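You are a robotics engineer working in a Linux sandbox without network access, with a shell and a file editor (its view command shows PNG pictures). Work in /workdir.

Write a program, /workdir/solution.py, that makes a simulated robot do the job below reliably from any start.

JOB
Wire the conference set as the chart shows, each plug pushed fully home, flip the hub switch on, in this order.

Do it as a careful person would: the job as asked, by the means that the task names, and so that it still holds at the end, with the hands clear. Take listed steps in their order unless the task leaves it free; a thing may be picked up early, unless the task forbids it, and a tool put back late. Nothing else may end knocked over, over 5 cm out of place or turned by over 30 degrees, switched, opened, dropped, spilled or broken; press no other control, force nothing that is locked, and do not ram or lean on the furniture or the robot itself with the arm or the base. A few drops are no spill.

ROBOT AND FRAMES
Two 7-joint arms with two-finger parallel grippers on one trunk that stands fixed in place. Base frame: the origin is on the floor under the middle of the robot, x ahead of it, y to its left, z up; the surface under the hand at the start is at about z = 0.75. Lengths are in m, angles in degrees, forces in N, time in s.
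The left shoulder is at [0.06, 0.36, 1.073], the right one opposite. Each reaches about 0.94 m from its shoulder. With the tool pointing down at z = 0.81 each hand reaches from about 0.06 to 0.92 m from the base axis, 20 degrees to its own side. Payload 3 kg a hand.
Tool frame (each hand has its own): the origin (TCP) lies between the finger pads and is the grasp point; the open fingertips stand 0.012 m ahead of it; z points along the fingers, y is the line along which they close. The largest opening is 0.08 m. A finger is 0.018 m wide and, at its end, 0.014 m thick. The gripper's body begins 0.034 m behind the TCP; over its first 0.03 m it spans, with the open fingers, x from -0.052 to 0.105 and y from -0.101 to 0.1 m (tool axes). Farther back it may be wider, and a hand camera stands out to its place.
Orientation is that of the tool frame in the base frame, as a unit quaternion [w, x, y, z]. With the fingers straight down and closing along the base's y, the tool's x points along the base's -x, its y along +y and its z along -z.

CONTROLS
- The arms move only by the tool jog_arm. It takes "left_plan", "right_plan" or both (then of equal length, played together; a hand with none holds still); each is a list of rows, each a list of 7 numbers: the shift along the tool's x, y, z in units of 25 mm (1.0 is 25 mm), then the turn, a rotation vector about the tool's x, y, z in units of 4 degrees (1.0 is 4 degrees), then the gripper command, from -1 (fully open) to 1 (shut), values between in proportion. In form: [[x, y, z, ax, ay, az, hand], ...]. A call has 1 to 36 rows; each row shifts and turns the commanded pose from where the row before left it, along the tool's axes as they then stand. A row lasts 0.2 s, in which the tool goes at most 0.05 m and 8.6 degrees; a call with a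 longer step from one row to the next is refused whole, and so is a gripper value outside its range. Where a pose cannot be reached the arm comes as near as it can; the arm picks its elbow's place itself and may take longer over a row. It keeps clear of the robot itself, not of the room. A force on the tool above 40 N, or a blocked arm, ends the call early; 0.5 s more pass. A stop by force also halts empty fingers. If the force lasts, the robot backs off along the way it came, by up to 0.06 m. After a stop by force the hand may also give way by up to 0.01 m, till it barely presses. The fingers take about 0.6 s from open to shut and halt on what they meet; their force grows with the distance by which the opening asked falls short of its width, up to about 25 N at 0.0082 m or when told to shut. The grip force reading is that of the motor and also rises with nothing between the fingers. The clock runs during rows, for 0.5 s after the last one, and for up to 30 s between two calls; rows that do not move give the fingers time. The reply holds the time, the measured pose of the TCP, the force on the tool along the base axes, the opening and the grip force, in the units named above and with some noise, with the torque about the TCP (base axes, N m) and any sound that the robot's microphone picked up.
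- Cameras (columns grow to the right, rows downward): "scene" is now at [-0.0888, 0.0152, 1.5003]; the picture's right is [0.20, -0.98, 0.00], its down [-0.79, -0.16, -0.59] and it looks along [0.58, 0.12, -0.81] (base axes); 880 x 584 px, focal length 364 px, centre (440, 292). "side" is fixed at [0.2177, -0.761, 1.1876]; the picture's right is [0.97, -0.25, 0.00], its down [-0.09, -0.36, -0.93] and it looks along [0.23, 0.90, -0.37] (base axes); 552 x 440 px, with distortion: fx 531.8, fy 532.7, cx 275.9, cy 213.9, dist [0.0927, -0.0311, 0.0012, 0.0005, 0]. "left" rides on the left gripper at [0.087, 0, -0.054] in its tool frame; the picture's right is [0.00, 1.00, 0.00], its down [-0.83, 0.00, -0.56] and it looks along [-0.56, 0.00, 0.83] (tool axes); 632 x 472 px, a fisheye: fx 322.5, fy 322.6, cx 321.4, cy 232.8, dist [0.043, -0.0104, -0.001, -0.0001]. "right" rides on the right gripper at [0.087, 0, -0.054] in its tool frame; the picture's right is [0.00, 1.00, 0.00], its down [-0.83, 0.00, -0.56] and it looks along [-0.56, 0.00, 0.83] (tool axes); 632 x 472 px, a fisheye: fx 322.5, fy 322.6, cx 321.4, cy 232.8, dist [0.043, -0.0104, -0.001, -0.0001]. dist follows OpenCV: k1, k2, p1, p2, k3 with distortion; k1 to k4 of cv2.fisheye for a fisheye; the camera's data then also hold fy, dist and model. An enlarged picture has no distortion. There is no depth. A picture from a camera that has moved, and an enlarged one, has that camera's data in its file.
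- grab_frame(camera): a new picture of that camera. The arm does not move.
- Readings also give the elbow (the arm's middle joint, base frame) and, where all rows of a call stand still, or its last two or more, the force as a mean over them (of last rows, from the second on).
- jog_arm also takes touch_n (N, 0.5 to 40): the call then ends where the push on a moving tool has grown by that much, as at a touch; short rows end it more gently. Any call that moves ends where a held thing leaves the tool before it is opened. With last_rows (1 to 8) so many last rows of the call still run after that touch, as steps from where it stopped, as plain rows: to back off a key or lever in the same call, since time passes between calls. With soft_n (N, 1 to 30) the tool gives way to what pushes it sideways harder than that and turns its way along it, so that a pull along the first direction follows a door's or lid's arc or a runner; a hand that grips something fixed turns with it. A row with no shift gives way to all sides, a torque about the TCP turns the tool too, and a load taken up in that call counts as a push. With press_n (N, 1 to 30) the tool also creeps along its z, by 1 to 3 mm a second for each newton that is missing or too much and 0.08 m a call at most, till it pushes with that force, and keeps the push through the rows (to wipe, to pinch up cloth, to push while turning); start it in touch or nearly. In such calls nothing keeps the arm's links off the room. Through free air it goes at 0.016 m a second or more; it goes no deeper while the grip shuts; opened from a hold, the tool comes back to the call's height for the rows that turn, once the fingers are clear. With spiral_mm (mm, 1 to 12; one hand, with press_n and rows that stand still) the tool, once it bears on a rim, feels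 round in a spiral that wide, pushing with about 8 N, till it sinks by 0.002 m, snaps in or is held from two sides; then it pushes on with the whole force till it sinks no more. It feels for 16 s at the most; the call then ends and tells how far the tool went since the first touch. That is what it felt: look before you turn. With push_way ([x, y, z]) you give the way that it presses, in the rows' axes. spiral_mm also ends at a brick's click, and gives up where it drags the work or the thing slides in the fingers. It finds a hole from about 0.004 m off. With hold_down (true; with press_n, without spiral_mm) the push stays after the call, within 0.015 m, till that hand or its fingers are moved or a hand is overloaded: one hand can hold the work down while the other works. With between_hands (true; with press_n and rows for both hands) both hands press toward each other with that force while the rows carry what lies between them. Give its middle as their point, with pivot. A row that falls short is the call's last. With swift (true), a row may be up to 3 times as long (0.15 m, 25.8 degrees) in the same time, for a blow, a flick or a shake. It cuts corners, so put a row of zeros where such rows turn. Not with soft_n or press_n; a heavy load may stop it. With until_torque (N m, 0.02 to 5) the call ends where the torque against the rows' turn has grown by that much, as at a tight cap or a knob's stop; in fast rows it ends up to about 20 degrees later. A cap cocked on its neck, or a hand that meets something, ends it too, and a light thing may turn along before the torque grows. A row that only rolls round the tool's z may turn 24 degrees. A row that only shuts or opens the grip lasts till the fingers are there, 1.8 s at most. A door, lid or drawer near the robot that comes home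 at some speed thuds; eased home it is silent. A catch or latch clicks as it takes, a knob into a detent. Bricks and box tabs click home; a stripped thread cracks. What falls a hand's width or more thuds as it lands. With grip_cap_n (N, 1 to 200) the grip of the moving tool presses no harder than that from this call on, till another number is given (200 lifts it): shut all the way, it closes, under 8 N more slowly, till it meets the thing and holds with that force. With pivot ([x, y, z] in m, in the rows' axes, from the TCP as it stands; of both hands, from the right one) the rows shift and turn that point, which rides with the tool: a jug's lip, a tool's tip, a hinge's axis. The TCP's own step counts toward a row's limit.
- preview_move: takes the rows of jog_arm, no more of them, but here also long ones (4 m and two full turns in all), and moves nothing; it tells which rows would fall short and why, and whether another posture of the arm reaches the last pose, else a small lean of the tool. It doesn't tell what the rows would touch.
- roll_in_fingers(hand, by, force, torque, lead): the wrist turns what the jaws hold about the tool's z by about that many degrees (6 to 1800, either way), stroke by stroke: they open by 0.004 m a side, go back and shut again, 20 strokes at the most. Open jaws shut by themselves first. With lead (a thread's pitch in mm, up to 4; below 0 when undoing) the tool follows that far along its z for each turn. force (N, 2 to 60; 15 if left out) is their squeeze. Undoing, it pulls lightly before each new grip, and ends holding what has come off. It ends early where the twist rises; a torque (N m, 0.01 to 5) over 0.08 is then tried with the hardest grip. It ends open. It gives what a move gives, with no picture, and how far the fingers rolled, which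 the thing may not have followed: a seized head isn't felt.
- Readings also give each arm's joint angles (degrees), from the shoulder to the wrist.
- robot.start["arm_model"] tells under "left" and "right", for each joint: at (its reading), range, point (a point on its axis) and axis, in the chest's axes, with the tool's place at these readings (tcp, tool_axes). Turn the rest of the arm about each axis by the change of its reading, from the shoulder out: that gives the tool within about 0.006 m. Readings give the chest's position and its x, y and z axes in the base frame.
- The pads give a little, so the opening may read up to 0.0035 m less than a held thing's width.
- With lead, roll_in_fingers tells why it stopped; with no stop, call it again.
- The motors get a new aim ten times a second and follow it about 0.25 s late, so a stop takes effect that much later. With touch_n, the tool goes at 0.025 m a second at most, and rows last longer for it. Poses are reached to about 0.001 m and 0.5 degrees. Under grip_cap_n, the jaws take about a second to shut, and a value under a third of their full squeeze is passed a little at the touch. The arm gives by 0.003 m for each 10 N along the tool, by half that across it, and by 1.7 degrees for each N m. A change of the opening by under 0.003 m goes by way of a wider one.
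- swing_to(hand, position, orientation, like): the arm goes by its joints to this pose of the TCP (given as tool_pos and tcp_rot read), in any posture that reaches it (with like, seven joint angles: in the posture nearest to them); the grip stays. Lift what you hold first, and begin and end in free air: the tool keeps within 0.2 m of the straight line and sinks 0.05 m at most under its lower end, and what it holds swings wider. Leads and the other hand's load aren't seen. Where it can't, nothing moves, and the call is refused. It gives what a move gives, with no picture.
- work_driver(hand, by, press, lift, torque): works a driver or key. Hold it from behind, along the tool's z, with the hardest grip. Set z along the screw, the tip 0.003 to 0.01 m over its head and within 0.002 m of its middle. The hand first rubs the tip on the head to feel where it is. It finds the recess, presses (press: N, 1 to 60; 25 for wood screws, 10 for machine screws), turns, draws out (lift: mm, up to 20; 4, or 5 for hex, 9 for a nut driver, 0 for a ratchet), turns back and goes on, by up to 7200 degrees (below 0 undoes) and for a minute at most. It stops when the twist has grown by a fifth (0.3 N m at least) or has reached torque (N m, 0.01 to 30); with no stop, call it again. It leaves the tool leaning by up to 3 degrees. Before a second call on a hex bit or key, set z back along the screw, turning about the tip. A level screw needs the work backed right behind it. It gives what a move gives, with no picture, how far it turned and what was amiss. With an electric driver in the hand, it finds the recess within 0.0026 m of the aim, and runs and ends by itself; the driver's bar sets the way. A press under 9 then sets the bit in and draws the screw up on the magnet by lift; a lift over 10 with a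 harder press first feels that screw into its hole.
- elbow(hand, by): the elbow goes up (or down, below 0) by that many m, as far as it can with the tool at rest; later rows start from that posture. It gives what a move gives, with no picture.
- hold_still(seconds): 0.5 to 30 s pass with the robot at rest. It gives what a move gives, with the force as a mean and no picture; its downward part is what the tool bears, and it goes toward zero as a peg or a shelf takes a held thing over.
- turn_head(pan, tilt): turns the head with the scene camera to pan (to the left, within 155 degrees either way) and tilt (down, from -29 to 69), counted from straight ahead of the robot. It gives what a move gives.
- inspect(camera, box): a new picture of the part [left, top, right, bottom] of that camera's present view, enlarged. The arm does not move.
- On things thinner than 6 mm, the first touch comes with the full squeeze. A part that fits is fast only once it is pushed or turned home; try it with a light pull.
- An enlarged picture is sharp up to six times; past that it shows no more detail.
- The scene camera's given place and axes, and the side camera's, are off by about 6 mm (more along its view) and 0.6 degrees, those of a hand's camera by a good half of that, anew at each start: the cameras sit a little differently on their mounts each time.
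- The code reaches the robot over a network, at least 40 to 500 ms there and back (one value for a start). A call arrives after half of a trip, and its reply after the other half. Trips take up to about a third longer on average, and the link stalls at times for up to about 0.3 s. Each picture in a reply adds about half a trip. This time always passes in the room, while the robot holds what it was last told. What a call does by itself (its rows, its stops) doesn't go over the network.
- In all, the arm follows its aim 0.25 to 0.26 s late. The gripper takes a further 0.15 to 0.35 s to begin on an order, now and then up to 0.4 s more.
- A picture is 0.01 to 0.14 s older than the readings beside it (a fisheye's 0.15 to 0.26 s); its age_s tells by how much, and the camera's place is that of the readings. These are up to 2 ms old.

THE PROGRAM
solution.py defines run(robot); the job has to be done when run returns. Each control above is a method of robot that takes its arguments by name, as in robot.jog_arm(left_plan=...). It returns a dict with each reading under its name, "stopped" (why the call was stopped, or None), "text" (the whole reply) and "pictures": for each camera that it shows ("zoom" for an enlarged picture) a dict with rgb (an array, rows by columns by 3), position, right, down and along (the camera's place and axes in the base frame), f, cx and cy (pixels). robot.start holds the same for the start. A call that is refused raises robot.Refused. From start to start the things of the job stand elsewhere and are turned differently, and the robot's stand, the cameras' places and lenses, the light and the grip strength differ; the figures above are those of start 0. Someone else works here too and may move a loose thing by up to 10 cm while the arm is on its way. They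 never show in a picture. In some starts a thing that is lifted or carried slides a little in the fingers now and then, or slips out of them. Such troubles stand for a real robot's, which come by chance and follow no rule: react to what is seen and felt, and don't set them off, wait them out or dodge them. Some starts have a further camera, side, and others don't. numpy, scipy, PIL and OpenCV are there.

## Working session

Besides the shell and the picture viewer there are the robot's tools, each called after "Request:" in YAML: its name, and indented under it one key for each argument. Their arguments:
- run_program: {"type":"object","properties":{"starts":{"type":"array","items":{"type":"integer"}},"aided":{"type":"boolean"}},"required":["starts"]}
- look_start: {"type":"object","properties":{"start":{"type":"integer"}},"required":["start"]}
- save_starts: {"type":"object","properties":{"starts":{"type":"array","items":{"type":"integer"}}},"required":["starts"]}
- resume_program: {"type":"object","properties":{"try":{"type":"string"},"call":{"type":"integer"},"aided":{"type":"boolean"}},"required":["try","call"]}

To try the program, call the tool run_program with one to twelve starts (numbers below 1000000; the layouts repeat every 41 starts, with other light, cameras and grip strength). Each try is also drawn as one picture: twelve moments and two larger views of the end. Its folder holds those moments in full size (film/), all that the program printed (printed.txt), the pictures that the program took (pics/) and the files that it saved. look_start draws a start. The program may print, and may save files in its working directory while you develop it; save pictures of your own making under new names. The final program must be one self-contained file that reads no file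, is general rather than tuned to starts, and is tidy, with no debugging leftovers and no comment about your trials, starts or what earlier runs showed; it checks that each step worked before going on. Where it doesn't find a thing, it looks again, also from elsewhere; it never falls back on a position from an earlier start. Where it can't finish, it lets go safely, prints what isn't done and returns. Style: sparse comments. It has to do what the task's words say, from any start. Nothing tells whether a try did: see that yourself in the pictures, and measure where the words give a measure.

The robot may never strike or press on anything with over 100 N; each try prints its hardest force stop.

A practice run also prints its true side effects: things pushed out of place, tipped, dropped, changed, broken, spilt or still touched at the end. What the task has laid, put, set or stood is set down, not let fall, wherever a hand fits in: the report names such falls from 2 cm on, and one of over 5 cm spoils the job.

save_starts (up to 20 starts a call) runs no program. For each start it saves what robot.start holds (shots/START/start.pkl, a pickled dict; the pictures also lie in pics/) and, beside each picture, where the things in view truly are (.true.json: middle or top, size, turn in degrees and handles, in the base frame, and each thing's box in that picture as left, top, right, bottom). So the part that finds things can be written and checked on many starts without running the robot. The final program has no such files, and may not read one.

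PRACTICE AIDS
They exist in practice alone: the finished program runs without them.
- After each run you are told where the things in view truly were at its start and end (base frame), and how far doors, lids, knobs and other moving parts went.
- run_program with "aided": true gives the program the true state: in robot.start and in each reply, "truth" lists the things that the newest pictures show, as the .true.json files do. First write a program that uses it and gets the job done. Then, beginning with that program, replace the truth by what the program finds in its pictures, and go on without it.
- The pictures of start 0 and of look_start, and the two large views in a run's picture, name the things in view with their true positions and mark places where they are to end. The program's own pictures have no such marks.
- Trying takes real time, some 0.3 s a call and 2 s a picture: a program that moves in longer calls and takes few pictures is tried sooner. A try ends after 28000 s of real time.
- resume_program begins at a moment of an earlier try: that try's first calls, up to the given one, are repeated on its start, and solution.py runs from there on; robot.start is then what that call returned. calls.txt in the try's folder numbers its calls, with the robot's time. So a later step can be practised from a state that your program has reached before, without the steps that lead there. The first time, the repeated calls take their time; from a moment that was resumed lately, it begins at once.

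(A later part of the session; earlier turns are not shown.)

```bash
cd /workdir && cat src/10_base.py src/45_joints.py src/50_arm.py
```

```text
"""Wires the conference set lead by lead, checks every plug, then switches the hub on."""
from collections import Counter, namedtuple
from itertools import permutations, product

import cv2
import numpy as np
from scipy import ndimage
from scipy.optimize import least_squares
from scipy.spatial.transform import Rotation

MM = 0.001
TABLE = 0.75
UP = np.array([0.0, 0.0, 1.0])
SOCKET_HEIGHT = 32 * MM
HUB_PITCH = 38 * MM

# Sizes in mm. The chart gives each lead the sockets of its own colour; slot counts leftward from the hub's middle.
Kind = namedtuple("Kind", "slot width height pin hole")
KINDS = {
    "black": Kind(2, 12, 12, 9, (3.3,)),
    "white": Kind(1, 17, 10, 9, (6.6, 2.9)),
    "red": Kind(0, 12, 12, 14, (2.3,)),
    "blue": Kind(-1, 12, 12, 14, (2.3,)),
    "green": Kind(-2, 16, 13, 13, (6.5, 4.7)),
}
HALF_BODY = 14 * MM
PLUG_RADIUS = 36 * MM

# A plug (middle of its body), a socket (middle of its mouth) or the power block (middle of its top).
Sighting = namedtuple("Sighting", "point yaw score")


def heading(yaw):
    return np.array([np.cos(np.radians(yaw)), np.sin(np.radians(yaw)), 0.0])


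def wrap(angle):
    return (angle + 180) % 360 - 180


def frame(yaw, pitch=0.0, roll=0.0):
    """Axes ahead, left and up of a thing; pitch raises its nose."""
    return Rotation.from_euler("ZYX", [yaw, -pitch, roll], degrees=True).as_matrix()


def tool_axes(yaw=0.0, pitch=0.0):
    """Fingers down with the camera behind them; pitch leans the fingers ahead."""
    return frame(yaw, pitch) @ np.diag([-1.0, 1.0, -1.0])


def at_height(point, z):
    return np.array([point[0], point[1], z])


def box_corners(xs, ys, zs):
    return np.array([(x, y, z) for x in xs for y in ys for z in zs], float)


class View:
    """A picture with the place and the axes (right, down, along) of its camera."""

    def __init__(self, picture, position=None, axes=None):
        self.picture = picture
        self.rgb = picture["rgb"].astype(np.float32)
        self.position = np.asarray(picture["position"] if position is None else position, float)
        self.axes = np.column_stack([picture[k] for k in ("right", "down", "along")]) if axes is None else axes
        self.focal = np.array([picture["f"], picture.get("fy", picture["f"])])
        self.centre = np.array([picture["cx"], picture["cy"]]) - 0.5
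        self.clear = np.pad(np.ones(np.array(self.rgb.shape[:2]) - 2, np.float32), 1)

    def project(self, points):
        return self.to_pixels((np.asarray(points) - self.position) @ self.axes)

    def to_pixels(self, local):
        if self.picture.get("model") == "fisheye":
            radius = np.linalg.norm(local[..., :2], axis=-1, keepdims=True) + 1e-12
            angle = np.arctan2(radius, local[..., 2:])
            bent = angle * (1 + sum(k * angle ** (2 * i + 2) for i, k in enumerate(self.picture["dist"])))
            return self.centre + self.focal * local[..., :2] * bent / radius
        return self.centre + self.focal * local[..., :2] / np.maximum(local[..., 2:], 1e-3)

    def at_pixels(self, pixels, image=None):
        grid = np.clip(pixels, -1e4, 1e4).astype(np.float32)
        return cv2.remap(self.rgb if image is None else image, grid[..., 0], grid[..., 1], cv2.INTER_LINEAR,
                         borderMode=cv2.BORDER_REPLICATE)

    def sample(self, points, cell):
        """Colours at a grid of points that lie `cell` apart."""
        reach = np.linalg.norm(points.reshape(-1, 3).mean(0) - self.position)
        blur = 0.4 * cell * self.focal[0] / reach
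        return self.at_pixels(self.project(points), cv2.GaussianBlur(self.rgb, (0, 0), blur) if blur > 0.5 else None)

    def shows(self, points):
        pixels = np.clip(self.project(points), 0, np.array(self.clear.shape[::-1]) - 1).round().astype(int)
        return self.clear[pixels[..., 1], pixels[..., 0]] > 0

    def hide(self, corners):
        outline = cv2.convexHull(np.clip(self.project(corners), -1e4, 1e4).astype(np.int32))
        cv2.fillConvexPoly(self.clear, outline, 0)

    def slide_to(self, point, z):
        """The point at height z that is seen in the same direction."""
        ray = point - self.position
        return self.position + ray * (z - self.position[2]) / ray[..., 2:]


def tones(rgb):
    """Log brightness and two colour axes, which shade leaves nearly alone."""
    total = rgb.sum(-1) + 24
    return np.stack([np.log(total), 2.5 * (rgb[..., 0] - rgb[..., 1]) / total,
                     1.5 * (2 * rgb[..., 2] - rgb[..., 0] - rgb[..., 1]) / total], -1).astype(np.float32)


def strongest(response, offsets):
    """Place and height of the peak in each row."""
    rows = np.arange(len(response))
    best = np.clip(response.argmax(1), 1, len(offsets) - 2)
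    low, mid, high = (response[rows, best + k] for k in (-1, 0, 1))
    shift = np.clip(0.5 * (high - low) / np.maximum(2 * mid - low - high, 1e-6), -1, 1)
    return offsets[best] + shift * (offsets[1] - offsets[0]), mid


def slopes(view, image, pixels, normals, span):
    """Slope of the image along each normal, within span pixels of its point."""
    offsets = np.arange(-span - 1, span + 1.01, 0.5)
    tangents = normals[:, ::-1] * [1, -1]
    lines = pixels[:, None] + offsets[:, None] * normals[:, None]
    values = np.mean([view.at_pixels(lines + k * tangents[:, None], image) for k in (-2, -1, 0, 1, 2)], axis=0)
    return 2 * ndimage.gaussian_filter1d(values, 2.0, axis=1, order=1, mode="nearest"), offsets


def pixel_normals(start, end):
    along = end - start
    return along[:, ::-1] * [1, -1] / (np.linalg.norm(along, axis=1, keepdims=True) + 1e-9)



class Linkage:
    """An arm's joints, to foresee how it will move between poses."""

    def __init__(self, model, chest):
        self.chest = np.array(chest)
        self.at, self.range, self.points, self.axes, self.tcp, self.tool = (
            np.array(model[key], float) for key in ("at", "range", "point", "axis", "tcp", "tool_axes"))

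    def pose(self, joints):
        """The tool's place and axes, its Jacobian and a point of each joint."""
        turn, shift, points, axes = np.eye(3), self.chest, [], []
        turns = Rotation.from_rotvec(self.axes * np.radians(joints - self.at)[:, None]).as_matrix()
        for point, axis, own in zip(self.points, self.axes, turns):
            points.append(turn @ point + shift)
            axes.append(turn @ axis)
            turn, shift = turn @ own, shift + turn @ (point - own @ point)
        place = turn @ self.tcp + shift
        return place, turn @ self.tool.T, np.hstack([np.cross(axes, place - points), axes]).T, np.array(points)

    def solve(self, joints, place, axes, rounds):
        for _ in range(rounds):
            now, now_axes, jacobian, _ = self.pose(joints)
            error = np.r_[place - now, Rotation.from_matrix(axes @ now_axes.T).as_rotvec()]
            step = np.degrees(jacobian.T @ np.linalg.solve(jacobian @ jacobian.T + 1e-4 * np.eye(6), error))
            joints = joints + step / max(1, np.abs(step).max() / 15)
        return joints

    def ease(self, joints, path, wall):
        """The least margin, along a path, to singular postures, joint limits and the side wall; 1 is ample."""
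        least = 1.0
        for place, axes in between(path, 0.03):
            joints = self.solve(joints, place, axes, 2)
            now, _, jacobian, points = self.pose(joints)
            least = min(least, np.linalg.svd(jacobian, compute_uv=False)[-1] / 0.1,
                        (joints - self.range[:, 0]).min() / 12, (self.range[:, 1] - joints).min() / 12,
                        (wall - 0.1 - points[3:5, 1].max()) / 0.04, 1 - np.linalg.norm(now - place) / 0.01)
            if least < 0:
                break
        return least

    def easiest_posture(self, path, wall):
        """Ease and joint angles of the best posture in which to begin a path."""
        place, axes = path[0]
        out = place - self.points[0]
        bearing, yaw = np.degrees(np.arctan2(out[1], out[0])), np.degrees(np.arctan2(-axes[1, 0], -axes[0, 0]))
        options = []
        for swivel, twist in product((0, -30, 30, -60, 60), (0, -100, 100)):
            seed = np.array([swivel - bearing, 20 + abs(swivel) / 3, -swivel, 130, twist, abs(twist) / 3, 0])
            seed[6] = wrap(yaw - bearing - twist + 45) - 45
            joints = self.solve(seed, place, axes, 20)
            options.append((self.ease(joints, path, wall) - np.abs(joints[[2, 4]]).sum() / 1000, joints))
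        return max(options, key=lambda option: option[0])


def between(path, step):
    """Poses along a path, no more than a step or 7.5 degrees apart; the first is left out."""
    for (start, start_axes), (end, end_axes) in zip(path, path[1:]):
        turn = Rotation.from_matrix(start_axes.T @ end_axes).as_rotvec()
        count = int(max(1, np.ceil(np.linalg.norm(end - start) / step), np.ceil(np.linalg.norm(turn) / 0.13)))
        for share in np.arange(1, count + 1) / count:
            yield start + share * (end - start), start_axes @ Rotation.from_rotvec(share * turn).as_matrix()


class Arm:
    """One arm with its gripper and camera; keeps track of the commanded pose."""

    def __init__(self, robot, side):
        self.robot, self.side = robot, side
        self.sign = 1 if side == "left" else -1
        self.reply = robot.start
        self.aim, self.aim_axes = self.position, self.axes
        self.width = self.opening
        self.mount = MOUNT_PLACE, MOUNT_AXES
        self.table = TABLE

    @property
    def position(self):
        return np.array(self.reply[self.side + "_tool_pos"])

    @property
    def axes(self):
        return Rotation.from_quat(np.roll(self.reply[self.side + "_tcp_rot"], -1)).as_matrix()

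    @property
    def force(self):
        return np.array(self.reply[self.side + "_wrist_force"])

    @property
    def opening(self):
        return self.reply[self.side + "_opening"]

    @property
    def joints(self):
        return np.array(self.reply[self.side + "_joint angles"])

    def follow(self, path, width=None, step=0.04, still=0, **options):
        """Goes through the poses (place, axes); tells whether it got to the end."""
        if width is not None:
            self.width = width
        grip = float(np.clip(1 - self.width / 0.04, -1, 1))
        rows, place, axes = [], self.aim, self.aim_axes
        for goal, goal_axes in path:
            turn = Rotation.from_matrix(axes.T @ goal_axes).as_rotvec()
            count = int(max(1, np.ceil(np.linalg.norm(goal - place) / step), np.ceil(np.linalg.norm(turn) / 0.13)))
            for _ in range(count):
                rows.append([*(axes.T @ (goal - place) / count / 0.025).tolist(),
                             *(np.degrees(turn / count) / 4).tolist(), grip])
                axes = axes @ Rotation.from_rotvec(turn / count).as_matrix()
            place = np.array(goal, float)
        rows += [[0, 0, 0, 0, 0, 0, grip]] * still
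        for first in range(0, len(rows), 36):
            self.reply = self.robot.jog_arm(**{self.side + "_plan": rows[first:first + 36]}, **options)
            if self.reply["stopped"]:
                break
        self.aim, self.aim_axes = place, axes
        if self.reply["stopped"] or "press_n" in options or "soft_n" in options:
            self.aim, self.aim_axes = self.position, self.axes
        return not self.reply["stopped"]

    def go(self, place, axes=None, **options):
        return self.follow([(np.asarray(place, float), self.aim_axes if axes is None else axes)], **options)

    def shift(self, by, **options):
        return self.go(self.aim + by, **options)

    def set_width(self, width):
        self.follow([], width=width, still=1)

    def settle(self, place, tolerance, free=None, tries=4):
        """Trims the measured place toward the wanted one; an error along `free` doesn't count."""
        for _ in range(tries):
            error = place - self.position
            if free is not None:
                error -= free * (error @ free)
            if np.linalg.norm(error) < tolerance:
                break
            self.shift(0.75 * error)

    def view_of(self, picture):
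        axes = View(picture).axes @ MOUNT_AXES.T
        view = View(picture, self.position + axes @ self.mount[0], axes @ self.mount[1])
        inner = self.opening / 2 / MM
        parts = [box_corners((-10, 10), (inner - 1, inner + 15), (-7, 11)),
                 np.vstack([box_corners((-10, 10), (inner + 7, inner + 16), [-6]),
                            box_corners((-11.5, 11.5), (inner + 14, inner + 27), (-21, -36))])]
        for part in parts + [p * [1, -1, 1] for p in parts] + [box_corners((-80, 20), (-100, 100), (-33, -50))]:
            view.hide(self.position + part @ axes.T * MM)
        return view

    def look(self, point=None, radius=None):
        if point is None:
            return self.view_of(self.robot.grab_frame(camera=self.side)["pictures"][self.side])
        whole = View(self.robot.start["pictures"][self.side], self.position + self.axes @ self.mount[0],
                     self.axes @ self.mount[1])
        half = whole.focal[0] * np.arctan(radius / np.linalg.norm(point - whole.position))
        return self.view_of(zoom(self.robot, self.side, whole, whole.project(point) + [[-half], [half]]))

    def calibrate(self):
        mount = fit_mount(self.look(self.position, self.opening / 2 + 0.022).picture, self.opening)
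        self.mount = mount or self.mount
        return mount is not None


def zoom(robot, camera, whole, pixels):
    size = np.array(whole.rgb.shape[1::-1])
    low = np.clip(pixels.min(0), 0, size - 30)
    high = np.clip(pixels.max(0), low + 30, size)
    return robot.inspect(camera=camera, box=[int(v) for v in (*low, *high)])["pictures"]["zoom"]
```

```bash
cd /workdir && cat src/60_bench.py src/70_plan.py
```

```text
# Boxes in mm (ahead, left, up) from the table under a socket.
BASE = ((0, 88), (-38, 38), (0, 56))
MICROPHONE = [BASE, ((50, 80), (-6, 6), (56, 140)), ((28, 62), (-12, 12), (140, 197))]
DEVICE_SHAPES = {"black": [BASE], "white": [BASE, ((19, 70), (-37, 37), (66, 122)), ((11, 19), (-14, 14), (80, 108))],
                 "red": MICROPHONE, "blue": MICROPHONE, "green": [((0, 88), (-70, 70), (0, 150))]}
HUB_SHAPE = [((0, 88), (-103, 103), (0, 56)), ((30, 44), (-72, -48), (56, 72))]
SEATED_PLUG = ((-38, 0), (-9, 9), (25, 39))
SIDE_WALL = 0.517
BENCH_CELL = 1.5 * MM
ENDS = ("device", "hub")


class Bench:
    """Where the sockets, the loose plugs and the cables are."""

    def __init__(self, robot):
        self.robot = robot
        self.camera_error = np.zeros(6)
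        self.whole = self.view = self.grid = self.hub = None
        self.devices, self.loose, self.cables = {}, {}, {}
        self.empty, self.plugged = set(), set()

    @property
    def middle(self):
        return self.hub.point[1] if self.hub else 0.0

    def socket(self, colour, end):
        if end == "device":
            return self.devices.get(colour)
        return self.hub._replace(point=self.hub.point + KINDS[colour].slot * HUB_PITCH * heading(self.hub.yaw + 90))

    def set_socket(self, colour, end, socket):
        if end == "device":
            self.devices[colour] = socket
        else:
            self.hub = socket._replace(point=socket.point - KINDS[colour].slot * HUB_PITCH * heading(socket.yaw + 90))

    def open_ends(self, colour):
        return [end for end in ENDS if (colour, end) not in self.plugged]

    def solids(self):
        """Origin, axes and limits of each box that stands in the hand's way."""
        shapes = [(self.hub, HUB_SHAPE)] + [(socket, DEVICE_SHAPES[colour]) for colour, socket in self.devices.items()]
        shapes += [(self.socket(*port), [SEATED_PLUG]) for port in self.plugged]
        return [(at_height(socket.point, TABLE), frame(socket.yaw), np.array(box) * MM)
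                for socket, boxes in shapes for box in boxes]

    def head_view(self, picture, error):
        view = View(picture)
        view.position = view.position + 8 * MM * error[:3]
        view.axes = Rotation.from_rotvec(0.01 * error[3:]).as_matrix() @ view.axes
        return view

    def look(self):
        if self.whole is None:
            self.robot.turn_head(pan=3, tilt=52)
            self.whole = View(self.robot.grab_frame(camera="scene")["pictures"]["scene"])
        corners = box_corners((0.33, 0.68), (self.middle - 0.47, self.middle + 0.47), [TABLE])
        self.empty, self.loose = set(), {colour: [] for colour in KINDS}
        self.read(self.head_view(zoom(self.robot, "scene", self.whole, self.whole.project(corners)), self.camera_error))

    def read(self, view):
        self.read_sockets(view)
        if self.hub:
            self.view = view
            self.grid, shares, self.loose = self.read_leads(view)
            self.cables = {colour: long_parts(share) for colour, share in shares.items()}
            self.plugged -= {port for port in self.empty if not self.cable_leaves(*port)}

    def cable_at(self, colour, points):
        """How much these points in space are in line with a part of that lead."""
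        return on_grid(self.cables[colour], self.grid, self.view.slide_to(points, self.grid[0, 0, 2]))

    def cable_leaves(self, colour, end):
        socket = self.socket(colour, end)
        return self.cable_at(colour, socket.point - np.outer(np.arange(50, 75, 3) * MM, heading(socket.yaw))).mean() > 0.5

    def read_sockets(self, view):
        found = {}
        for colour in KINDS:
            rough = [socket for x in (0.585, 0.5) for socket in scan_sockets(
                view, colour, np.array([x, self.middle, TABLE + SOCKET_HEIGHT]), [0], 0.56, 0.07, cell=1.0)]
            fits = [fit_socket(view, colour, socket) for socket in distinct(rough, 0.02)[:3] if socket.score > 0.78]
            found[colour] = [socket for socket in fits if socket.score > 0.82]
        votes = [(colour, socket, socket.point - [0, KINDS[colour].slot * HUB_PITCH, 0])
                 for colour in KINDS for socket in found[colour]]
        rows = [{colour: socket for colour, socket, other in votes if np.linalg.norm(other - middle) < 0.025}
                for _, _, middle in votes if not self.hub or np.linalg.norm(middle - self.hub.point) < 0.105]
        row = max(rows, key=len, default={})
        if len(row) < (1 if self.hub else 3):
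            row = {}
        for colour, socket in row.items():
            self.set_socket(colour, "hub", socket._replace(yaw=np.median([s.yaw for s in row.values()])))
            self.empty.add((colour, "hub"))
        for colour in KINDS:
            others = [socket for socket in found[colour] if socket is not row.get(colour)]
            if others and self.hub:
                self.set_socket(colour, "device", others[0])
                self.empty.add((colour, "device"))

    def read_leads(self, view):
        for origin, axes, box in self.solids():
            view.hide(origin + box_corners(*(box + [-3 * MM, 3 * MM])) @ axes.T)
        grid = level_grid(np.array([0.43, self.middle - 0.02, TABLE + 6 * MM]), 0, 0.18, 0.52, BENCH_CELL)
        shares = lead_shares(view, grid, BENCH_CELL)
        table_edge = cv2.morphologyEx(shares["black"], cv2.MORPH_OPEN, np.ones((1, int(0.15 / BENCH_CELL))))
        shares["black"] *= cv2.dilate(table_edge, np.ones((5, 41))) < 0.3
        return grid, shares, {colour: [plug for plug in match_plugs(view, colour, grid, BENCH_CELL, share)[:2]
                                       if plug.score > 0.45] for colour, share in shares.items()}

    def align(self, hand_views):
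        """Corrects the head camera by the plugs that the hand cameras see too."""
        pairs = [(far.point, near.point) for view in hand_views for colour, plugs in self.read_leads(view)[2].items()
                 for near in plugs for far in self.loose[colour] if np.linalg.norm(near.point - far.point) < 0.035]
        if pairs:
            far, near = map(np.array, zip(*pairs))
            picture, pixels = self.view.picture, self.view.project(far)
            self.camera_error = least_squares(
                lambda x: np.r_[(self.head_view(picture, x).project(near) - pixels).ravel() / 3, x], np.zeros(6),
                loss="soft_l1").x
            self.read(self.head_view(picture, self.camera_error))


def long_parts(share):
    """A slightly widened mask of a lead, without specks."""
    labels, _ = ndimage.label(cv2.dilate(share, disc(10 * MM, BENCH_CELL)) > 0.4)
    areas = np.bincount(labels.ravel()) * BENCH_CELL ** 2
    return (labels > 0) & (areas[labels] > 0.0007)


def on_grid(image, grid, points):
    """Values of an image over a level grid at these points."""
    cells = (points - grid[0, 0])[..., :2] / (grid[1, 0, 0] - grid[0, 0, 0])
    return ndimage.map_coordinates(image.astype(np.float32), np.moveaxis(cells, -1, 0), order=1)


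CABLE_LENGTH = 0.44
REACH = 0.78
# The hand leans back from tall devices; the left arm would come near the side wall if it leaned far.
PITCHES = {"black": 0, "white": 8, "red": 8, "blue": 16, "green": 16}
MOST_PITCH = {"left": 8, "right": 16}

# place and axes are the tool's; it comes down at place + entry and slides in from there, pushing strands aside.
# hold is the tool's place from the plug's front; a grip on the cable has none and serves to tow the plug.
Grip = namedtuple("Grip", "arm place axes yaw pitch width lift entry hold style")


def hand_points(width):
    """Points on the fingers, the gripper's body, its camera and the wrist, in the tool frame."""
    inner = width / 2 / MM
    turn = np.arange(8) * np.pi / 4
    return MM * np.vstack([
        box_corners((-9, 9), (-inner - 14, inner + 14), (10, -6)),
        box_corners((-11, 11), (-inner - 26, inner + 26), [-21]),
        box_corners((-30, 0, 30), np.linspace(-104, 104, 15), (-34, -60, -100)),
        box_corners((70, 105), (-25, 0, 25), (-36, -70)),
        [(50 * np.cos(t), 50 * np.sin(t), z) for t in turn for z in (-125, -170)]])


def clearance(bench, place, axes, width):
    points = place + hand_points(width) @ axes.T
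    gaps = [bench.middle + SIDE_WALL - points[:, 1].max()]
    for origin, box_axes, box in bench.solids():
        if np.linalg.norm(origin[:2] - place[:2]) < 0.27:
            beyond = np.abs((points - origin) @ box_axes - box.mean(1)) - np.ptp(box, axis=1) / 2
            gaps.append(beyond.max(1).min())
    return min(gaps)


def stretch(arm, point, yaw, pitch):
    """How far out the wrist is for this pose; infinite where the last joint can't turn so far."""
    out = point - 0.2 * tool_axes(yaw, pitch)[:, 2] - [0.06, 0.36 * arm.sign, 0]
    twist = arm.sign * (yaw - np.degrees(np.arctan2(out[1], out[0])))
    return np.hypot(out[0], out[1]) if -190 < twist < 105 and abs(yaw) < 150 else np.inf


def pitch_for(colour, end):
    return PITCHES[colour] if end == "device" else 0


def find_strands(bench, view, colour, plug, drift):
    """Points near a plug where both views allow a strand that the fingers must not catch, and the plug's own cable."""
    grid = level_grid(plug.point, 0, 0.11, 0.11, MM)
    shares = lead_shares(view, grid, MM)
    axes, kind = frame(plug.yaw), KINDS[colour]
    local = level_grid(np.array([-0.025, 0, 0]), 0, 0.08, 0.07, 2 * MM).reshape(-1, 3)

    def seen(other, height):
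        points = at_height(plug.point, TABLE + height * MM) + local @ axes.T
        share = on_grid(shares[other], grid, view.slide_to(points, plug.point[2]))
        return (share > 0.5) & (bench.cable_at(other, points - drift) > 0.5), points

    own = (np.abs(local[:, 1]) < (kind.width / 2 + 5) * MM + 0.3 * np.maximum(-local[:, 0] - 0.03, 0))
    top = (np.abs(local[:, 1]) < (kind.width / 2 - 1) * MM) & (np.abs(local[:, 0]) < HALF_BODY)
    strands = []
    for other in KINDS:
        if other == colour:
            here, points = seen(other, 3)
            strands.append(points[here & ~own & (local[:, 0] < -0.03)])
            cable = local[here & own]
            continue
        highest = 32 if len(bench.open_ends(other)) < 2 else 14 if (seen(other, kind.height)[0] & top).sum() > 3 else 2
        for height in range(2, highest + 1, 6):
            here, points = seen(other, height)
            room = bench.hub.point[0] - points[:, 0]
            strands.append(points[here & (height <= np.interp(room, [0.1, 0.2], [32, 14]))
                                  & (height >= np.interp(room, [0.05, 0.11], [20, 0]) * (highest > 14))])
    bodies = box_corners(*(np.arange(-h, h + 1, 2) * MM for h in (20, 6, 4)))
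    strands += [other.point + drift + bodies @ frame(other.yaw).T for plugs in bench.loose.values() for other in plugs
                if 0.012 < np.linalg.norm(other.point + drift - plug.point) < 0.13]
    return np.vstack(strands), cable


def snagging(strands, place, axes, width):
    """Cost of the strands that the fingers would straddle or press down on coming to this place."""
    local = np.abs((strands - place) @ axes[:, :2]) / MM
    near = ramp(local[:, 0], 13, 9) * (strands[:, 2] > place[2] - 13.5 * MM)
    beyond = local[:, 1] - width / 2 / MM
    return 12 * np.tanh((near * ramp(beyond, 3, 0)).sum() / 4) + 3 * np.tanh((near * ramp(beyond, 17, 13)).sum() / 60)


def grip_poses(bench, arm, colour, plug, end, cable):
    """Cost and grip for each way of setting the fingers on a plug, or on its cable, that the room allows."""
    kind, socket = KINDS[colour], bench.socket(colour, end) if end else None
    pitch = pitch_for(colour, end)
    ways = []
    if pitch <= MOST_PITCH[arm.side] and (not socket or stretch(arm, socket.point, socket.yaw, pitch) < REACH + 0.02):
        ways += [(abs(turn) / 8 + abs(roll) / 5 + lift / 3, (17 + pitch / 4) * MM, 0, turn, pitch, roll, lift)
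                 for turn, roll, lift in product((0, -10, 10, -20, 20), (0, -8, 8), (0, 5))]
    for back in (0.05, 0.065, 0.08):
        beside = cable[np.abs(cable[:, 0] + back - HALF_BODY) < 5 * MM, 1]
        if len(beside) > 3:
            ways += [(7 + 30 * back + abs(np.sin(np.radians(turn))) + abs(turn) / 90, back, np.median(beside), turn, 0, 0, 0)
                     for turn in (0, -35, 35, 180, -145, 145)]
    for cost, back, aside, turn, lean, roll, lift in ways:
        yaw, tow = wrap(plug.yaw + turn), back > 2 * HALF_BODY
        width = ((12 if tow else kind.width + 7) + 18 * abs(np.sin(np.radians(turn)))) / abs(np.cos(np.radians(turn))) * MM
        upright = frame(yaw, 0, roll)
        axes = upright @ tool_axes(0, lean)
        tilt = abs(np.sin(np.radians(roll)))
        height = (12.2 + 5 * np.sin(np.radians(lean)) + lift) * MM + (width / 2 + 0.01) * tilt
        middle = at_height(plug.point + frame(plug.yaw) @ [HALF_BODY - back, aside, 0], arm.table + kind.height / 2 * MM)
        place = middle + upright[:, 2] * (arm.table + height - middle[2]) / upright[2, 2]
        out = stretch(arm, place, yaw, lean)
        if out < REACH and (gap := clearance(bench, place, axes, width)) > -2 * MM:
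            cost += 4 * ramp(gap, 8 * MM, -2 * MM) + 2 * max(out, stretch(arm, socket.point, 0, 0) if socket else 0)
            yield cost, Grip(arm, place, axes, yaw, lean, width, lift * MM, np.zeros(3),
                             None if tow else np.array([-back, 0, -kind.width / 2 * MM * tilt]), (back, lift, turn))


def best_grip(bench, arms, colour, plug, end, failed, strands=None, cable=None):
    """The cheapest grip; without a close look at the strands, the cable is taken to be straight and free."""
    if cable is None:
        cable = np.outer(np.arange(-0.09, 0, 2 * MM), [1, 0, 0])
    entries = [(0, 0)]
    if strands is not None:
        entries += [(along, 0) for along in (-12, 12, -24, 24, -36, 36)]
        entries += [(0, side * aside) for side in (-1, 1) for aside in (5, 10, 16, 23, 30)]
    options = []
    for arm in arms:
        for cost, grip in grip_poses(bench, arm, colour, plug, end, cable):
            for along, aside in entries if grip.hold is not None else entries[:1]:
                rise = (KINDS[colour].height + 1.5 if aside else 5 if along else 0) * MM
                entry = frame(plug.yaw) @ [along * MM, aside * MM, max(rise - grip.lift, 0)]
                style = grip.style + (np.sign(along), np.sign(aside))
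                total = cost + 2.5 * failed[style] + 2 * failed[grip.hold is None]
                if strands is not None:
                    total += snagging(strands, grip.place + entry, grip.axes, grip.width)
                if along or aside:
                    low = strands[strands[:, 2] < TABLE + min(rise, 10 * MM)]
                    total += 1.2 + abs(along) / 30 + abs(aside) / 12 + snagging(low, grip.place, grip.axes, grip.width) / 3
                options.append((total, grip._replace(entry=entry, style=style)))
    for _, grip in sorted(options, key=lambda option: option[0]):
        if not grip.entry.any() or clearance(bench, grip.place + grip.entry, grip.axes, grip.width) > 2 * MM:
            return grip
    return None


def wired_loop(bench, colour):
    """Roughly where a lead will lie with both its plugs in."""
    ends = [bench.socket(colour, end) or Sighting(bench.hub.point + [0, BLOCK_SLOT, 0], 0, 0) for end in ENDS]
    t = np.linspace(0, 1, 60)[:, None]
    for bulge in np.arange(0.05, 0.4, 0.01):
        a, b, c, d = (end.point - out * heading(end.yaw) for end, out in zip(
            (ends[0], ends[0], ends[1], ends[1]), 0.037 + np.array([0, bulge, bulge, 0])))
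        loop = ((1 - t) ** 3 * a + 3 * t * (1 - t) * ((1 - t) * b + t * c) + t ** 3 * d)[:, :2]
        if np.linalg.norm(np.diff(loop, axis=0), axis=1).sum() > CABLE_LENGTH - 0.03:
            break
    return loop.astype(np.float32)


def lead_order(bench, colours):
    """The order in which wired leads least cover, or fence in, the plugs of later ones."""
    harm = Counter()
    for first, later in permutations(colours, 2):
        loop = wired_loop(bench, first)
        depths = [cv2.pointPolygonTest(loop, tuple(plug.point[:2]), True) for plug in bench.loose[later]]
        linked = sum(depth > 0 for depth in depths) == 1
        harm[first, later] = (sum(ramp(abs(depth), 0.04, 0.015) for depth in depths)
                              + 0.5 * linked * abs(KINDS[first].slot - KINDS[later].slot))
    # Plugging the speaker pushes it back to the rail, out of the way of the hand at the microphone beside it.
    harm["blue", "green"] += 0.7
    return min(permutations(colours), key=lambda order: sum(
        harm[first, later] for i, first in enumerate(order) for later in order[i + 1:]))


def next_end(bench, colour):
    """Which end to wire with which plug, so that the lead neither crosses itself nor covers its other plug."""
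    ends, plugs = bench.open_ends(colour), bench.loose[colour]
    if len(ends) == 1 or len(plugs) == 1:
        return ends[0], plugs[0]
    ends.sort(key=lambda end: bench.socket(colour, end).point[1])
    plugs = sorted(plugs, key=lambda plug: plug.point[1])
    spans = [side * (bench.socket(colour, end).point[1] - other.point[1])
             for side, end, other in zip((-1, 1), ends, plugs[::-1])]
    first = np.argmin(spans) if min(spans) > 0.06 else np.argmax(spans)
    return ends[first], plugs[first]


def free_spot(bench, arm, colour, wanted, pitch):
    """A place near the wanted one where a plug can lie with room for the fingers."""
    spots = box_corners(np.arange(0.39, 0.481, 0.01), wanted[1] + np.arange(-0.08, 0.081, 0.01), [TABLE + 6 * MM])
    around = spots[:, None] + level_grid(np.zeros(3), 0, 0.03, 0.03, 4 * MM).reshape(-1, 3)
    costs = sum(bench.cable_at(other, around).mean(1) for other in KINDS if other != colour)
    costs += np.linalg.norm((spots - wanted)[:, :2], axis=1)
    costs += [stretch(arm, spot, 0, pitch) > REACH or spot[1] > bench.middle + SIDE_WALL - 0.12 for spot in spots]
    return spots[costs.argmin()]
```

```bash
cd /workdir && cat src/75_switch.py src/80_job.py src/rec.py
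```

```text
SWITCH_PLACE = np.array([36, -54, 32]) * MM
SWITCH_TRAVEL = 12 * MM


def find_slider(view, hub):
    """Middle of the hub's orange slider."""
    grid = level_grid(hub.point + frame(hub.yaw) @ SWITCH_PLACE, hub.yaw, 0.035, 0.04, 0.4 * MM)
    red, green, blue = np.moveaxis(view.sample(grid, 0.4 * MM), -1, 0)
    labels, count = ndimage.label((red > 1.3 * green) & (green > 1.5 * blue) & (green > 0.28 * red) & view.shows(grid))
    sizes = np.bincount(labels.ravel())[1:]
    return grid[labels == 1 + sizes.argmax()].mean(0) if count and sizes.max() > 300 else None


TRIES = 7
HOVER = 0.08
CARRY_HEIGHT = TABLE + 0.075
SAFE_HEIGHT = TABLE + 0.19


class Job:
    def __init__(self, robot):
        self.robot = robot
        self.arms = [Arm(robot, "left"), Arm(robot, "right")]
        self.bench = Bench(robot)
        self.tries = Counter()
        self.failed = Counter()
        self.switched_on = False

    def rest(self, arm):
        """Takes an empty hand up, out of the head camera's view and the other arm's way."""
        place = np.array([0.45, self.bench.middle + 0.35 * arm.sign, 1.22])
        if np.linalg.norm(arm.aim - place) > 0.02:
            over = at_height(arm.aim, max(arm.aim[2], SAFE_HEIGHT))
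            arm.follow([(over, arm.aim_axes), (place, tool_axes())], width=max(arm.width, 0.03), step=0.048)

    def look(self):
        for arm in self.arms:
            self.rest(arm)
        self.bench.look()

    def hand_view(self, arm):
        return arm.look(np.array([0.48, self.bench.middle + 0.2 * arm.sign, TABLE]), 0.27)

    def look_until(self, found):
        """Looks with the head camera, then with each hand from two places, till found() holds."""
        self.look()
        for x, arm in product((0.45, 0.38), self.arms):
            if found():
                break
            arm.go([x, self.bench.middle + 0.2 * arm.sign, 1.1], still=2)
            self.bench.read(self.hand_view(arm))
            self.rest(arm)
        return found()

    def prepare(self):
        for arm in self.arms:
            arm.width = 0.03
            self.rest(arm)
        for arm in self.arms:
            arm.set_width(0.03)
            arm.calibrate() or arm.calibrate()
        self.bench.look()
        if self.bench.hub:
            self.bench.align([self.hand_view(arm) for arm in self.arms])
        return self.bench.hub or self.look_until(lambda: self.bench.hub)

    def pick_up(self, colour, plug, end):
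        """Takes hold of a plug for that end's socket, or else of its cable; None if the hand stays empty."""
        grip = best_grip(self.bench, self.arms, colour, plug, end, self.failed)
        if grip is None:
            return None
        arm, kind = grip.arm, KINDS[colour]
        above = grip.place + HOVER * UP
        arm.follow([(at_height(above, SAFE_HEIGHT), grip.axes), (above, grip.axes)], width=grip.width, step=0.048, still=1)
        guess = plug._replace(point=at_height(plug.point, arm.table + kind.height / 2 * MM))
        view = arm.look(guess.point - 0.012 * heading(plug.yaw), 0.075)
        plug = fit_plug(view, colour, guess, 12 * MM)
        if plug.score < 0.45:
            return None
        grip = best_grip(self.bench, [arm], colour, plug, end, self.failed,
                         *find_strands(self.bench, view, colour, plug, plug.point - guess.point))
        if grip is None:
            return None
        self.failed.update([grip.style, grip.hold is None])
        if self.set_fingers(grip):
            arm.set_width(0)
            if grip.hold is None and 2 * MM < arm.opening < 5.5 * MM:
                return grip
            if grip.hold is not None and abs(arm.opening / MM + 1.1 - kind.width) < 1.4:
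                return grip._replace(hold=grip.hold + (arm.position[2] - arm.table - kind.height / 2 * MM) * UP)
            arm.set_width(grip.width)
        arm.shift(HOVER * UP, step=0.02)
        return None

    def set_fingers(self, grip):
        """Brings the open fingers down around a plug; tells whether they got low enough."""
        arm = grip.arm
        start = grip.place + grip.entry
        above = at_height(start, grip.place[2] + (0.035 if grip.entry.any() else 0.015 - grip.lift))
        arm.follow([(at_height(start, grip.place[2] + 0.05), grip.axes), (above, grip.axes)], width=grip.width, step=0.02)
        arm.settle(above, 0.8 * MM, UP)
        if grip.entry.any():
            end = at_height(grip.place, start[2])
            if not arm.follow([(start, grip.axes), (end, grip.axes)], step=0.005, touch_n=5):
                return False
            arm.settle(end, 0.8 * MM, UP)
        touched = not arm.go(at_height(arm.aim, grip.place[2] - (0 if grip.lift else 5 * MM)), step=0.002, touch_n=3)
        short = arm.position[2] - grip.place[2] + grip.lift
        if touched:
            if abs(arm.table + short - TABLE) < 2 * MM and abs(grip.axes[2, 1]) < 0.01:
                arm.table += short
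            arm.shift(MM * UP)
        return short < 6.5 * MM

    def lift(self, grip):
        """Backs out from under any strand, then rises and turns the plug to face ahead."""
        arm = grip.arm
        out = arm.aim + at_height(grip.entry, 4 * MM)
        raised = at_height(out, CARRY_HEIGHT)
        clear = np.array([min(raised[0], 0.49), min(raised[1], self.bench.middle + SIDE_WALL - 0.115), raised[2]])
        arm.follow([(out, arm.aim_axes), (raised, arm.aim_axes), (clear, tool_axes(0, grip.pitch))], step=0.02, still=1)

    def holds(self, grip, colour):
        if abs(grip.arm.opening / MM + 1.1 - KINDS[colour].width) > 1.4:
            return False
        grip.arm.look(grip.arm.position, 0.03)
        return True

    def lay_down(self, grip, colour, wanted):
        """Sets a held plug down, or tows one by its cable, on a free spot."""
        arm = grip.arm
        spot = free_spot(self.bench, arm, colour, wanted, grip.pitch)
        axes = tool_axes(0, grip.pitch)
        if grip.hold is None:
            spot = at_height(spot - [0.04, 0, 0], arm.table + 0.03)
            arm.follow([(arm.aim + 8 * MM * UP, arm.aim_axes), (arm.aim + [-0.02, 0, 0.012], arm.aim_axes), (spot, axes)],
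                       step=0.012)
        else:
            arm.follow([(at_height(spot, CARRY_HEIGHT), axes), (at_height(spot, arm.table + 0.035), axes)], step=0.02)
        arm.go(at_height(arm.aim, arm.table + 0.013), step=0.003, touch_n=3)
        arm.set_width(grip.width)
        arm.shift(HOVER * UP, step=0.02)

    def sight_socket(self, grip, colour, end):
        """Looks at a socket past the held plug, from one side and then from the other."""
        arm, guess = grip.arm, self.bench.socket(colour, end)
        guess = guess._replace(point=at_height(guess.point, arm.table + SOCKET_HEIGHT))
        limit = self.bench.middle + SIDE_WALL - 0.115
        side = 1 if arm.aim[1] > guess.point[1] and guess.point[1] + 0.045 < limit else -1
        for aside, radius in ((0.045 * side, 0.06), (-0.045 * side, 0.08)):
            place = at_height(guess.point + [-0.062, aside, 0], TABLE + 0.11)
            place[1] = min(place[1], limit)
            arm.follow([(place - [0.025, 0, 0.01], tool_axes(0, grip.pitch)), (place, tool_axes(0, grip.pitch))],
                       step=0.025, still=1)
            socket = find_socket(arm.look(guess.point, radius), colour, guess, radius / 3, radius / 3)
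            if socket:
                self.bench.set_socket(colour, end, socket)
                return socket
        return None

    def push_home(self, grip, colour, socket):
        """Feels the plug into its socket; it is home if it snaps in and stands a light pull."""
        arm, way = grip.arm, heading(socket.yaw)
        axes = tool_axes(socket.yaw, grip.pitch)
        start = socket.point + frame(socket.yaw) @ grip.hold - (KINDS[colour].pin + 5) * MM * way
        arm.follow([(start - 0.01 * way + 0.025 * UP, axes), (start, axes)], step=0.02, still=1)
        arm.settle(start, 0.6 * MM, way)
        for _ in range(2):
            arm.follow([], still=3, press_n=15, spiral_mm=6, push_way=(arm.aim_axes.T @ way).tolist())
            snapped = "snap" in arm.reply["text"]
            seat = arm.position
            arm.shift(-4 * MM * way, step=0.002, still=3)
            if arm.force @ way > (1.5 if snapped else 3.5):
                arm.go(seat, step=0.002)
                return True
        arm.shift(-(KINDS[colour].pin + 8) * MM * way, step=0.005)
        arm.shift(0.04 * UP - 0.01 * way, step=0.02)
        return False

    def let_go(self, grip, colour, socket):
        arm, way = grip.arm, heading(socket.yaw)
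        arm.set_width((KINDS[colour].width + 7) * MM)
        arm.follow([(arm.aim + 0.03 * UP - 0.006 * way, arm.aim_axes), (arm.aim + 0.06 * UP - 0.03 * way, arm.aim_axes)],
                   step=0.02)

    def wire_end(self, colour):
        end, plug = next_end(self.bench, colour)
        toward = np.clip(self.bench.socket(colour, end).point[1] - plug.point[1], -0.04, 0.04)
        grip = self.pick_up(colour, plug, end)
        if grip is None:
            return
        if grip.hold is None:
            self.lay_down(grip, colour, plug.point + [-0.05, toward, 0])
            return
        self.lift(grip)
        for _ in range(3 if self.holds(grip, colour) else 0):
            socket = self.sight_socket(grip, colour, end)
            if socket is None or not self.holds(grip, colour):
                break
            if self.push_home(grip, colour, socket):
                self.bench.set_socket(colour, end, socket._replace(
                    point=at_height(grip.arm.position - frame(socket.yaw) @ grip.hold, socket.point[2])))
                self.bench.plugged.add((colour, end))
                self.failed.clear()
                self.let_go(grip, colour, socket)
                return
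        if grip.arm.opening > 2 * MM:
            self.lay_down(grip, colour, grip.arm.position)

    def wire_lead(self, colour):
        bench = self.bench
        while bench.open_ends(colour) and self.tries[colour] < 2 * TRIES:
            self.tries[colour] += 1
            if colour == "black" and colour not in bench.devices:
                self.fetch_block()
            elif (colour in bench.devices and bench.loose[colour]
                  or self.look_until(lambda: colour in bench.devices and bench.loose[colour])):
                self.wire_end(colour)
            else:
                self.tries[colour] += TRIES
            self.look()

    def work(self):
        if not self.prepare():
            return
        while colours := [c for c in KINDS if self.bench.open_ends(c) and self.tries[c] < 2 * TRIES]:
            self.wire_lead(lead_order(self.bench, colours)[0])
        if not any(self.bench.open_ends(colour) for colour in KINDS):
            self.switch_on()

    def switch_on(self):
        """Slides the switch over with the outside of a finger, so that the hand keeps off the microphones."""
        arm, hub = self.arms[1], self.bench.hub
        for _ in range(4):
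            axes, right = tool_axes(hub.yaw, 8), heading(hub.yaw - 90)
            above = hub.point + frame(hub.yaw) @ [-0.03, -0.04, 0.12]
            arm.follow([(at_height(above, SAFE_HEIGHT), axes), (above, axes)], width=0.05, still=1)
            view = arm.look(hub.point + frame(hub.yaw) @ SWITCH_PLACE, 0.05)
            slider = find_slider(view, hub)
            if slider is None:
                continue
            if (slider - hub.point) @ right + SWITCH_PLACE[1] > 0.7 * SWITCH_TRAVEL:
                self.switched_on = True
                return
            start = at_height(slider - 0.05 * right - 0.002 * heading(hub.yaw), arm.table + 0.073)
            arm.follow([(start + 0.04 * UP, axes), (start + 0.015 * UP, axes)], step=0.02)
            if arm.go(start, step=0.004, touch_n=4):
                arm.shift((SWITCH_TRAVEL + 0.012) * right, step=0.002, touch_n=5)
                arm.shift(-0.006 * right)
            arm.shift(0.04 * UP, step=0.02)

    def sight_block(self, block):
        arm = self.arms[0]
        arm.go([block.point[0] - 0.03, self.bench.middle + 0.35, TABLE + 0.18], tool_axes(), width=0.08, still=1)
        block = find_block(arm.look(block.point, 0.11), block.point, 0.06, block.yaw + np.arange(-40, 41, 5))
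        return block if block.score > 0.62 else None

    def rake_block(self, block):
        """Draws the power block sideways from beside the chart, where the hand has no room."""
        arm, axes = self.arms[0], tool_axes(-90, 15)
        extent = np.abs(frame(block.yaw)[1, :2]) @ BLOCK_SIZE[:2] / 2
        hook = block.point + [0.004, -extent - 0.01, 0.002]
        arm.follow([(block.point + [0, 0.03, 0.08], axes), (block.point + [0.004, -0.01, 0.022], axes)], width=0)
        if arm.follow([(hook + 0.02 * UP, axes), (hook, axes)], step=0.005, touch_n=5):
            arm.shift([0, self.bench.middle + 0.31 - hook[1], 0], step=0.005, touch_n=20)
        arm.follow([(arm.position - [0, 0.004, 0], axes), (arm.position + 0.07 * UP, axes)])

    def fetch_block(self):
        """Brings the power block from behind the rail, where no plug fits in, to the end of the row."""
        arm, bench = self.arms[0], self.bench
        goal = np.array([0.55, bench.middle + BLOCK_SLOT, TABLE + BLOCK_SIZE[2]])
        for colour, plugs in bench.loose.items():
            for plug in plugs:
                if abs(plug.point[1] - goal[1]) < 0.07 and plug.point[0] > goal[0] - 0.082:
                    if grip := self.pick_up(colour, plug, None):
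                        if grip.hold is not None:
                            self.lift(grip)
                        self.lay_down(grip, colour, np.array([goal[0] - 0.11, *plug.point[1:]]))
                    return
        middle = np.array([0.74, bench.middle + 0.35, goal[2]])
        block = find_block(bench.head_view(self.robot.grab_frame(camera="scene")["pictures"]["scene"], bench.camera_error),
                           middle, 0.14, np.arange(-60, 61, 5))
        arm.go([0.55, middle[1], TABLE + 0.25])
        block = self.sight_block(block if block.score > 0.55 else Sighting(middle, 0, 0))
        if block and block.point[1] < bench.middle + 0.335:
            self.rake_block(block)
            block = self.sight_block(block._replace(point=block.point + [0, 0.04, 0]))
        if not block or block.point[1] < bench.middle + 0.335:
            return
        axes = tool_axes(block.yaw, -12)
        arm.follow([(block.point + 0.07 * UP, axes), (block.point + 0.022 * UP, axes)], still=1)
        arm.settle(block.point + 0.022 * UP, MM, UP)
        arm.go(at_height(arm.aim, block.point[2] - 6 * MM), step=0.004, touch_n=6)
        if arm.position[2] < block.point[2] + 2 * MM:
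            arm.set_width(0)
            if abs(arm.opening - BLOCK_SIZE[1]) < 3 * MM:
                self.carry_block(goal)
            arm.set_width(0.08)

    def carry_block(self, goal):
        arm, axes = self.arms[0], tool_axes(0, -12)
        arm.follow([(at_height(arm.aim, SAFE_HEIGHT), arm.aim_axes), (at_height(goal + [0.15, 0, 0], SAFE_HEIGHT), axes),
                    (at_height(goal, SAFE_HEIGHT), axes), (goal + 0.01 * UP, axes)], step=0.015)
        arm.shift(-0.03 * UP, step=0.002, touch_n=4)
        arm.set_width(0.08)
        behind = np.array([goal[0] - 0.075, goal[1], TABLE + 0.032])
        axes = tool_axes(0, 5)
        arm.follow([(arm.aim + 0.04 * UP, arm.aim_axes), (behind + 0.06 * UP, axes)], step=0.02)
        arm.go(behind, width=0.03, step=0.015)
        row = self.bench.devices.get("white", self.bench.hub).point[0]
        arm.go([row - 0.025, *behind[1:]], step=0.005, touch_n=10)
        arm.shift([-0.02, 0, 0.02])

    def finish(self):
        for arm in self.arms:
            if arm.width == 0 and arm.opening > 2 * MM:
                arm.go(at_height(arm.aim, arm.table + 0.013), step=0.005, touch_n=3)
                arm.set_width(min(arm.opening + 0.008, 0.08))
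            self.rest(arm)

    def report(self):
        left = [f"{colour} lead at the {end}" for colour in KINDS for end in self.bench.open_ends(colour)]
        left += [] if self.switched_on else ["hub switch"]
        print("Not done: " + ", ".join(left) if left else "All ten plugs are home and the hub is switched on.")


def run(robot):
    job = Job(robot)
    for step in (job.work, job.finish):
        try:
            step()
        except robot.Refused as refusal:
            print("The robot refused a call:", refusal)
    job.report()


import pickle, time, sys, traceback
np.set_printoptions(precision=4,suppress=True,linewidth=200)
LIMIT_S=650;LIMIT_BAD=3
class Abort(Exception): pass
class Rec:
    def __init__(s,robot):
        s.r=robot;s.start=robot.start;s.Refused=robot.Refused;s.last=robot.start;s.log=[];s.n=0;s.t0=time.time();s.moves=[];s.out=open('trace.txt','w');s.states=[];s.grip=None;s.bad=0
    def note(s,*a): print(*a,file=s.out,flush=True)
    def __getattr__(s,name):
        def f(**kw):
            fr=sys._getframe(1);tag='';col=''
            while fr:
                if isinstance(fr.f_locals.get('self'),Job):
                    if not tag and fr.f_code.co_name!='w': tag=fr.f_code.co_name
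                    if not col and fr.f_code.co_name=='wire_lead': col=fr.f_locals['colour']
                fr=fr.f_back
            if s.last['clock']-s.start['clock']>LIMIT_S or s.bad>=LIMIT_BAD: raise Abort()
            r=getattr(s.r,name)(**kw);s.n+=1
            if 'clock' in r and 'left_tool_pos' in r:
                s.last=r;s.moves.append((s.n,name,kw,{k:v for k,v in r.items() if k not in('pictures','truth')}))
                if name=='jog_arm':
                    h='left' if 'left_plan' in kw else 'right'
                    extra=[l[:150] for l in r['text'].split('\n') if not l.startswith(('left_','right_','chest','head','clock','stops so','left joints','right joints'))]
                    extra=[('touch' if 'as much as was asked' in l else l) for l in extra]
                    s.note('#%d'%s.n,r['clock'],h[0],tag,(np.array(r[h+'_tool_pos'])*1000).round(1),'F',r[h+'_wrist_force'],'w',r[h+'_opening'],'%s e%d'%(np.round(r[h+'_joint angles']).astype(int),r[h+'_elbow'][1]*1000) if tag in('rest','sight_socket','lift','') or 'press_n' in kw else '',*extra)
                    if r['stopped'] and 'touch' not in extra and 'press_n' not in kw: print('STOP',s.n,tag,r['stopped'][28:80]);s.bad+=0.5
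            for c,p in r.get('pictures',{}).items():
                s.log.append(dict(n=s.n,cam=kw.get('camera'),tag=tag+' '+col,pic={k:v for k,v in p.items() if k!='rgb'},truth=r.get('truth'),grip=s.grip,read={k:v for k,v in s.last.items() if k not in('pictures','truth','text','arm_model')}))
            return r
        return f
def brief(x):
    if isinstance(x,Grip): return 'Grip(%s %s yaw %.0f p%d roll %.0f style %s entry %s hold %s)'%(x.arm.side[0],(x.place[:2]*1000).round(),x.yaw,x.pitch,np.degrees(x.axes[2,1]),[round(float(v),3) for v in x.style[:3]],(x.entry*1000).round(),None if x.hold is None else (x.hold*1000).round(1))
    if isinstance(x,Sighting): return 'S(%s %.1f %.2f)'%((x.point[:2]*1000).round(1),x.yaw,x.score)
    return str(x)[:100]
REC=None
def traced(f):
    def w(*a,**k):
        r=f(*a,**k);REC.note('   >',f.__name__,*[x for x in a if isinstance(x,str)],brief(r))
        if f.__name__=='pick_up':
            REC.bad+=0.7*(r is None);REC.grip=r and tuple(r._replace(arm=r.arm.side))
            print('%d:%s%s'%(REC.n,a[1][:3],'-' if r is None else '~tow' if r.hold is None else '~slide' if r.entry.any() else ''),end=' ')
        if f.__name__=='push_home': print('in' if r else 'FAIL',end=' | ');REC.bad+=not r
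        if f.__name__ in('lay_down','fetch_block','look_until'): print(f.__name__,end=' ')
        return r
    return w
for _n in ('best_grip','fit_plug','find_socket','lead_order','find_slider','find_block'): globals()[_n]=traced(globals()[_n])
for _n in ('pick_up','push_home','holds','lay_down','fetch_block','look_until'): setattr(Job,_n,traced(getattr(Job,_n)))
_look=Bench.look
def _l(b):
    _look(b);REC.note('   > bench',REC.n,'plugged',len(b.plugged),'empty',len(b.empty),{c:[brief(p) for p in b.loose[c]] for c in KINDS if b.loose[c]} if 0 else [len(b.loose[c]) for c in KINDS])
    REC.states.append((REC.n,set(b.plugged),b.camera_error,b.hub and tuple(b.hub),{c:tuple(s) for c,s in b.devices.items()}))
Bench.look=_l
def run(robot):
    global REC
    REC=Rec(robot);job=Job(REC)
    try:
        dev_work(job) if 'dev_work' in globals() else job.work()
        job.finish();job.report()
    except Abort: print('ABORT')
    except Exception: traceback.print_exc(file=sys.stdout)
    pickle.dump(dict(log=REC.log,moves=REC.moves,states=REC.states,mounts={a.side:a.mount for a in job.arms}),open('log.pkl','wb'));print('clock',REC.last['clock'],'calls',REC.n)
```

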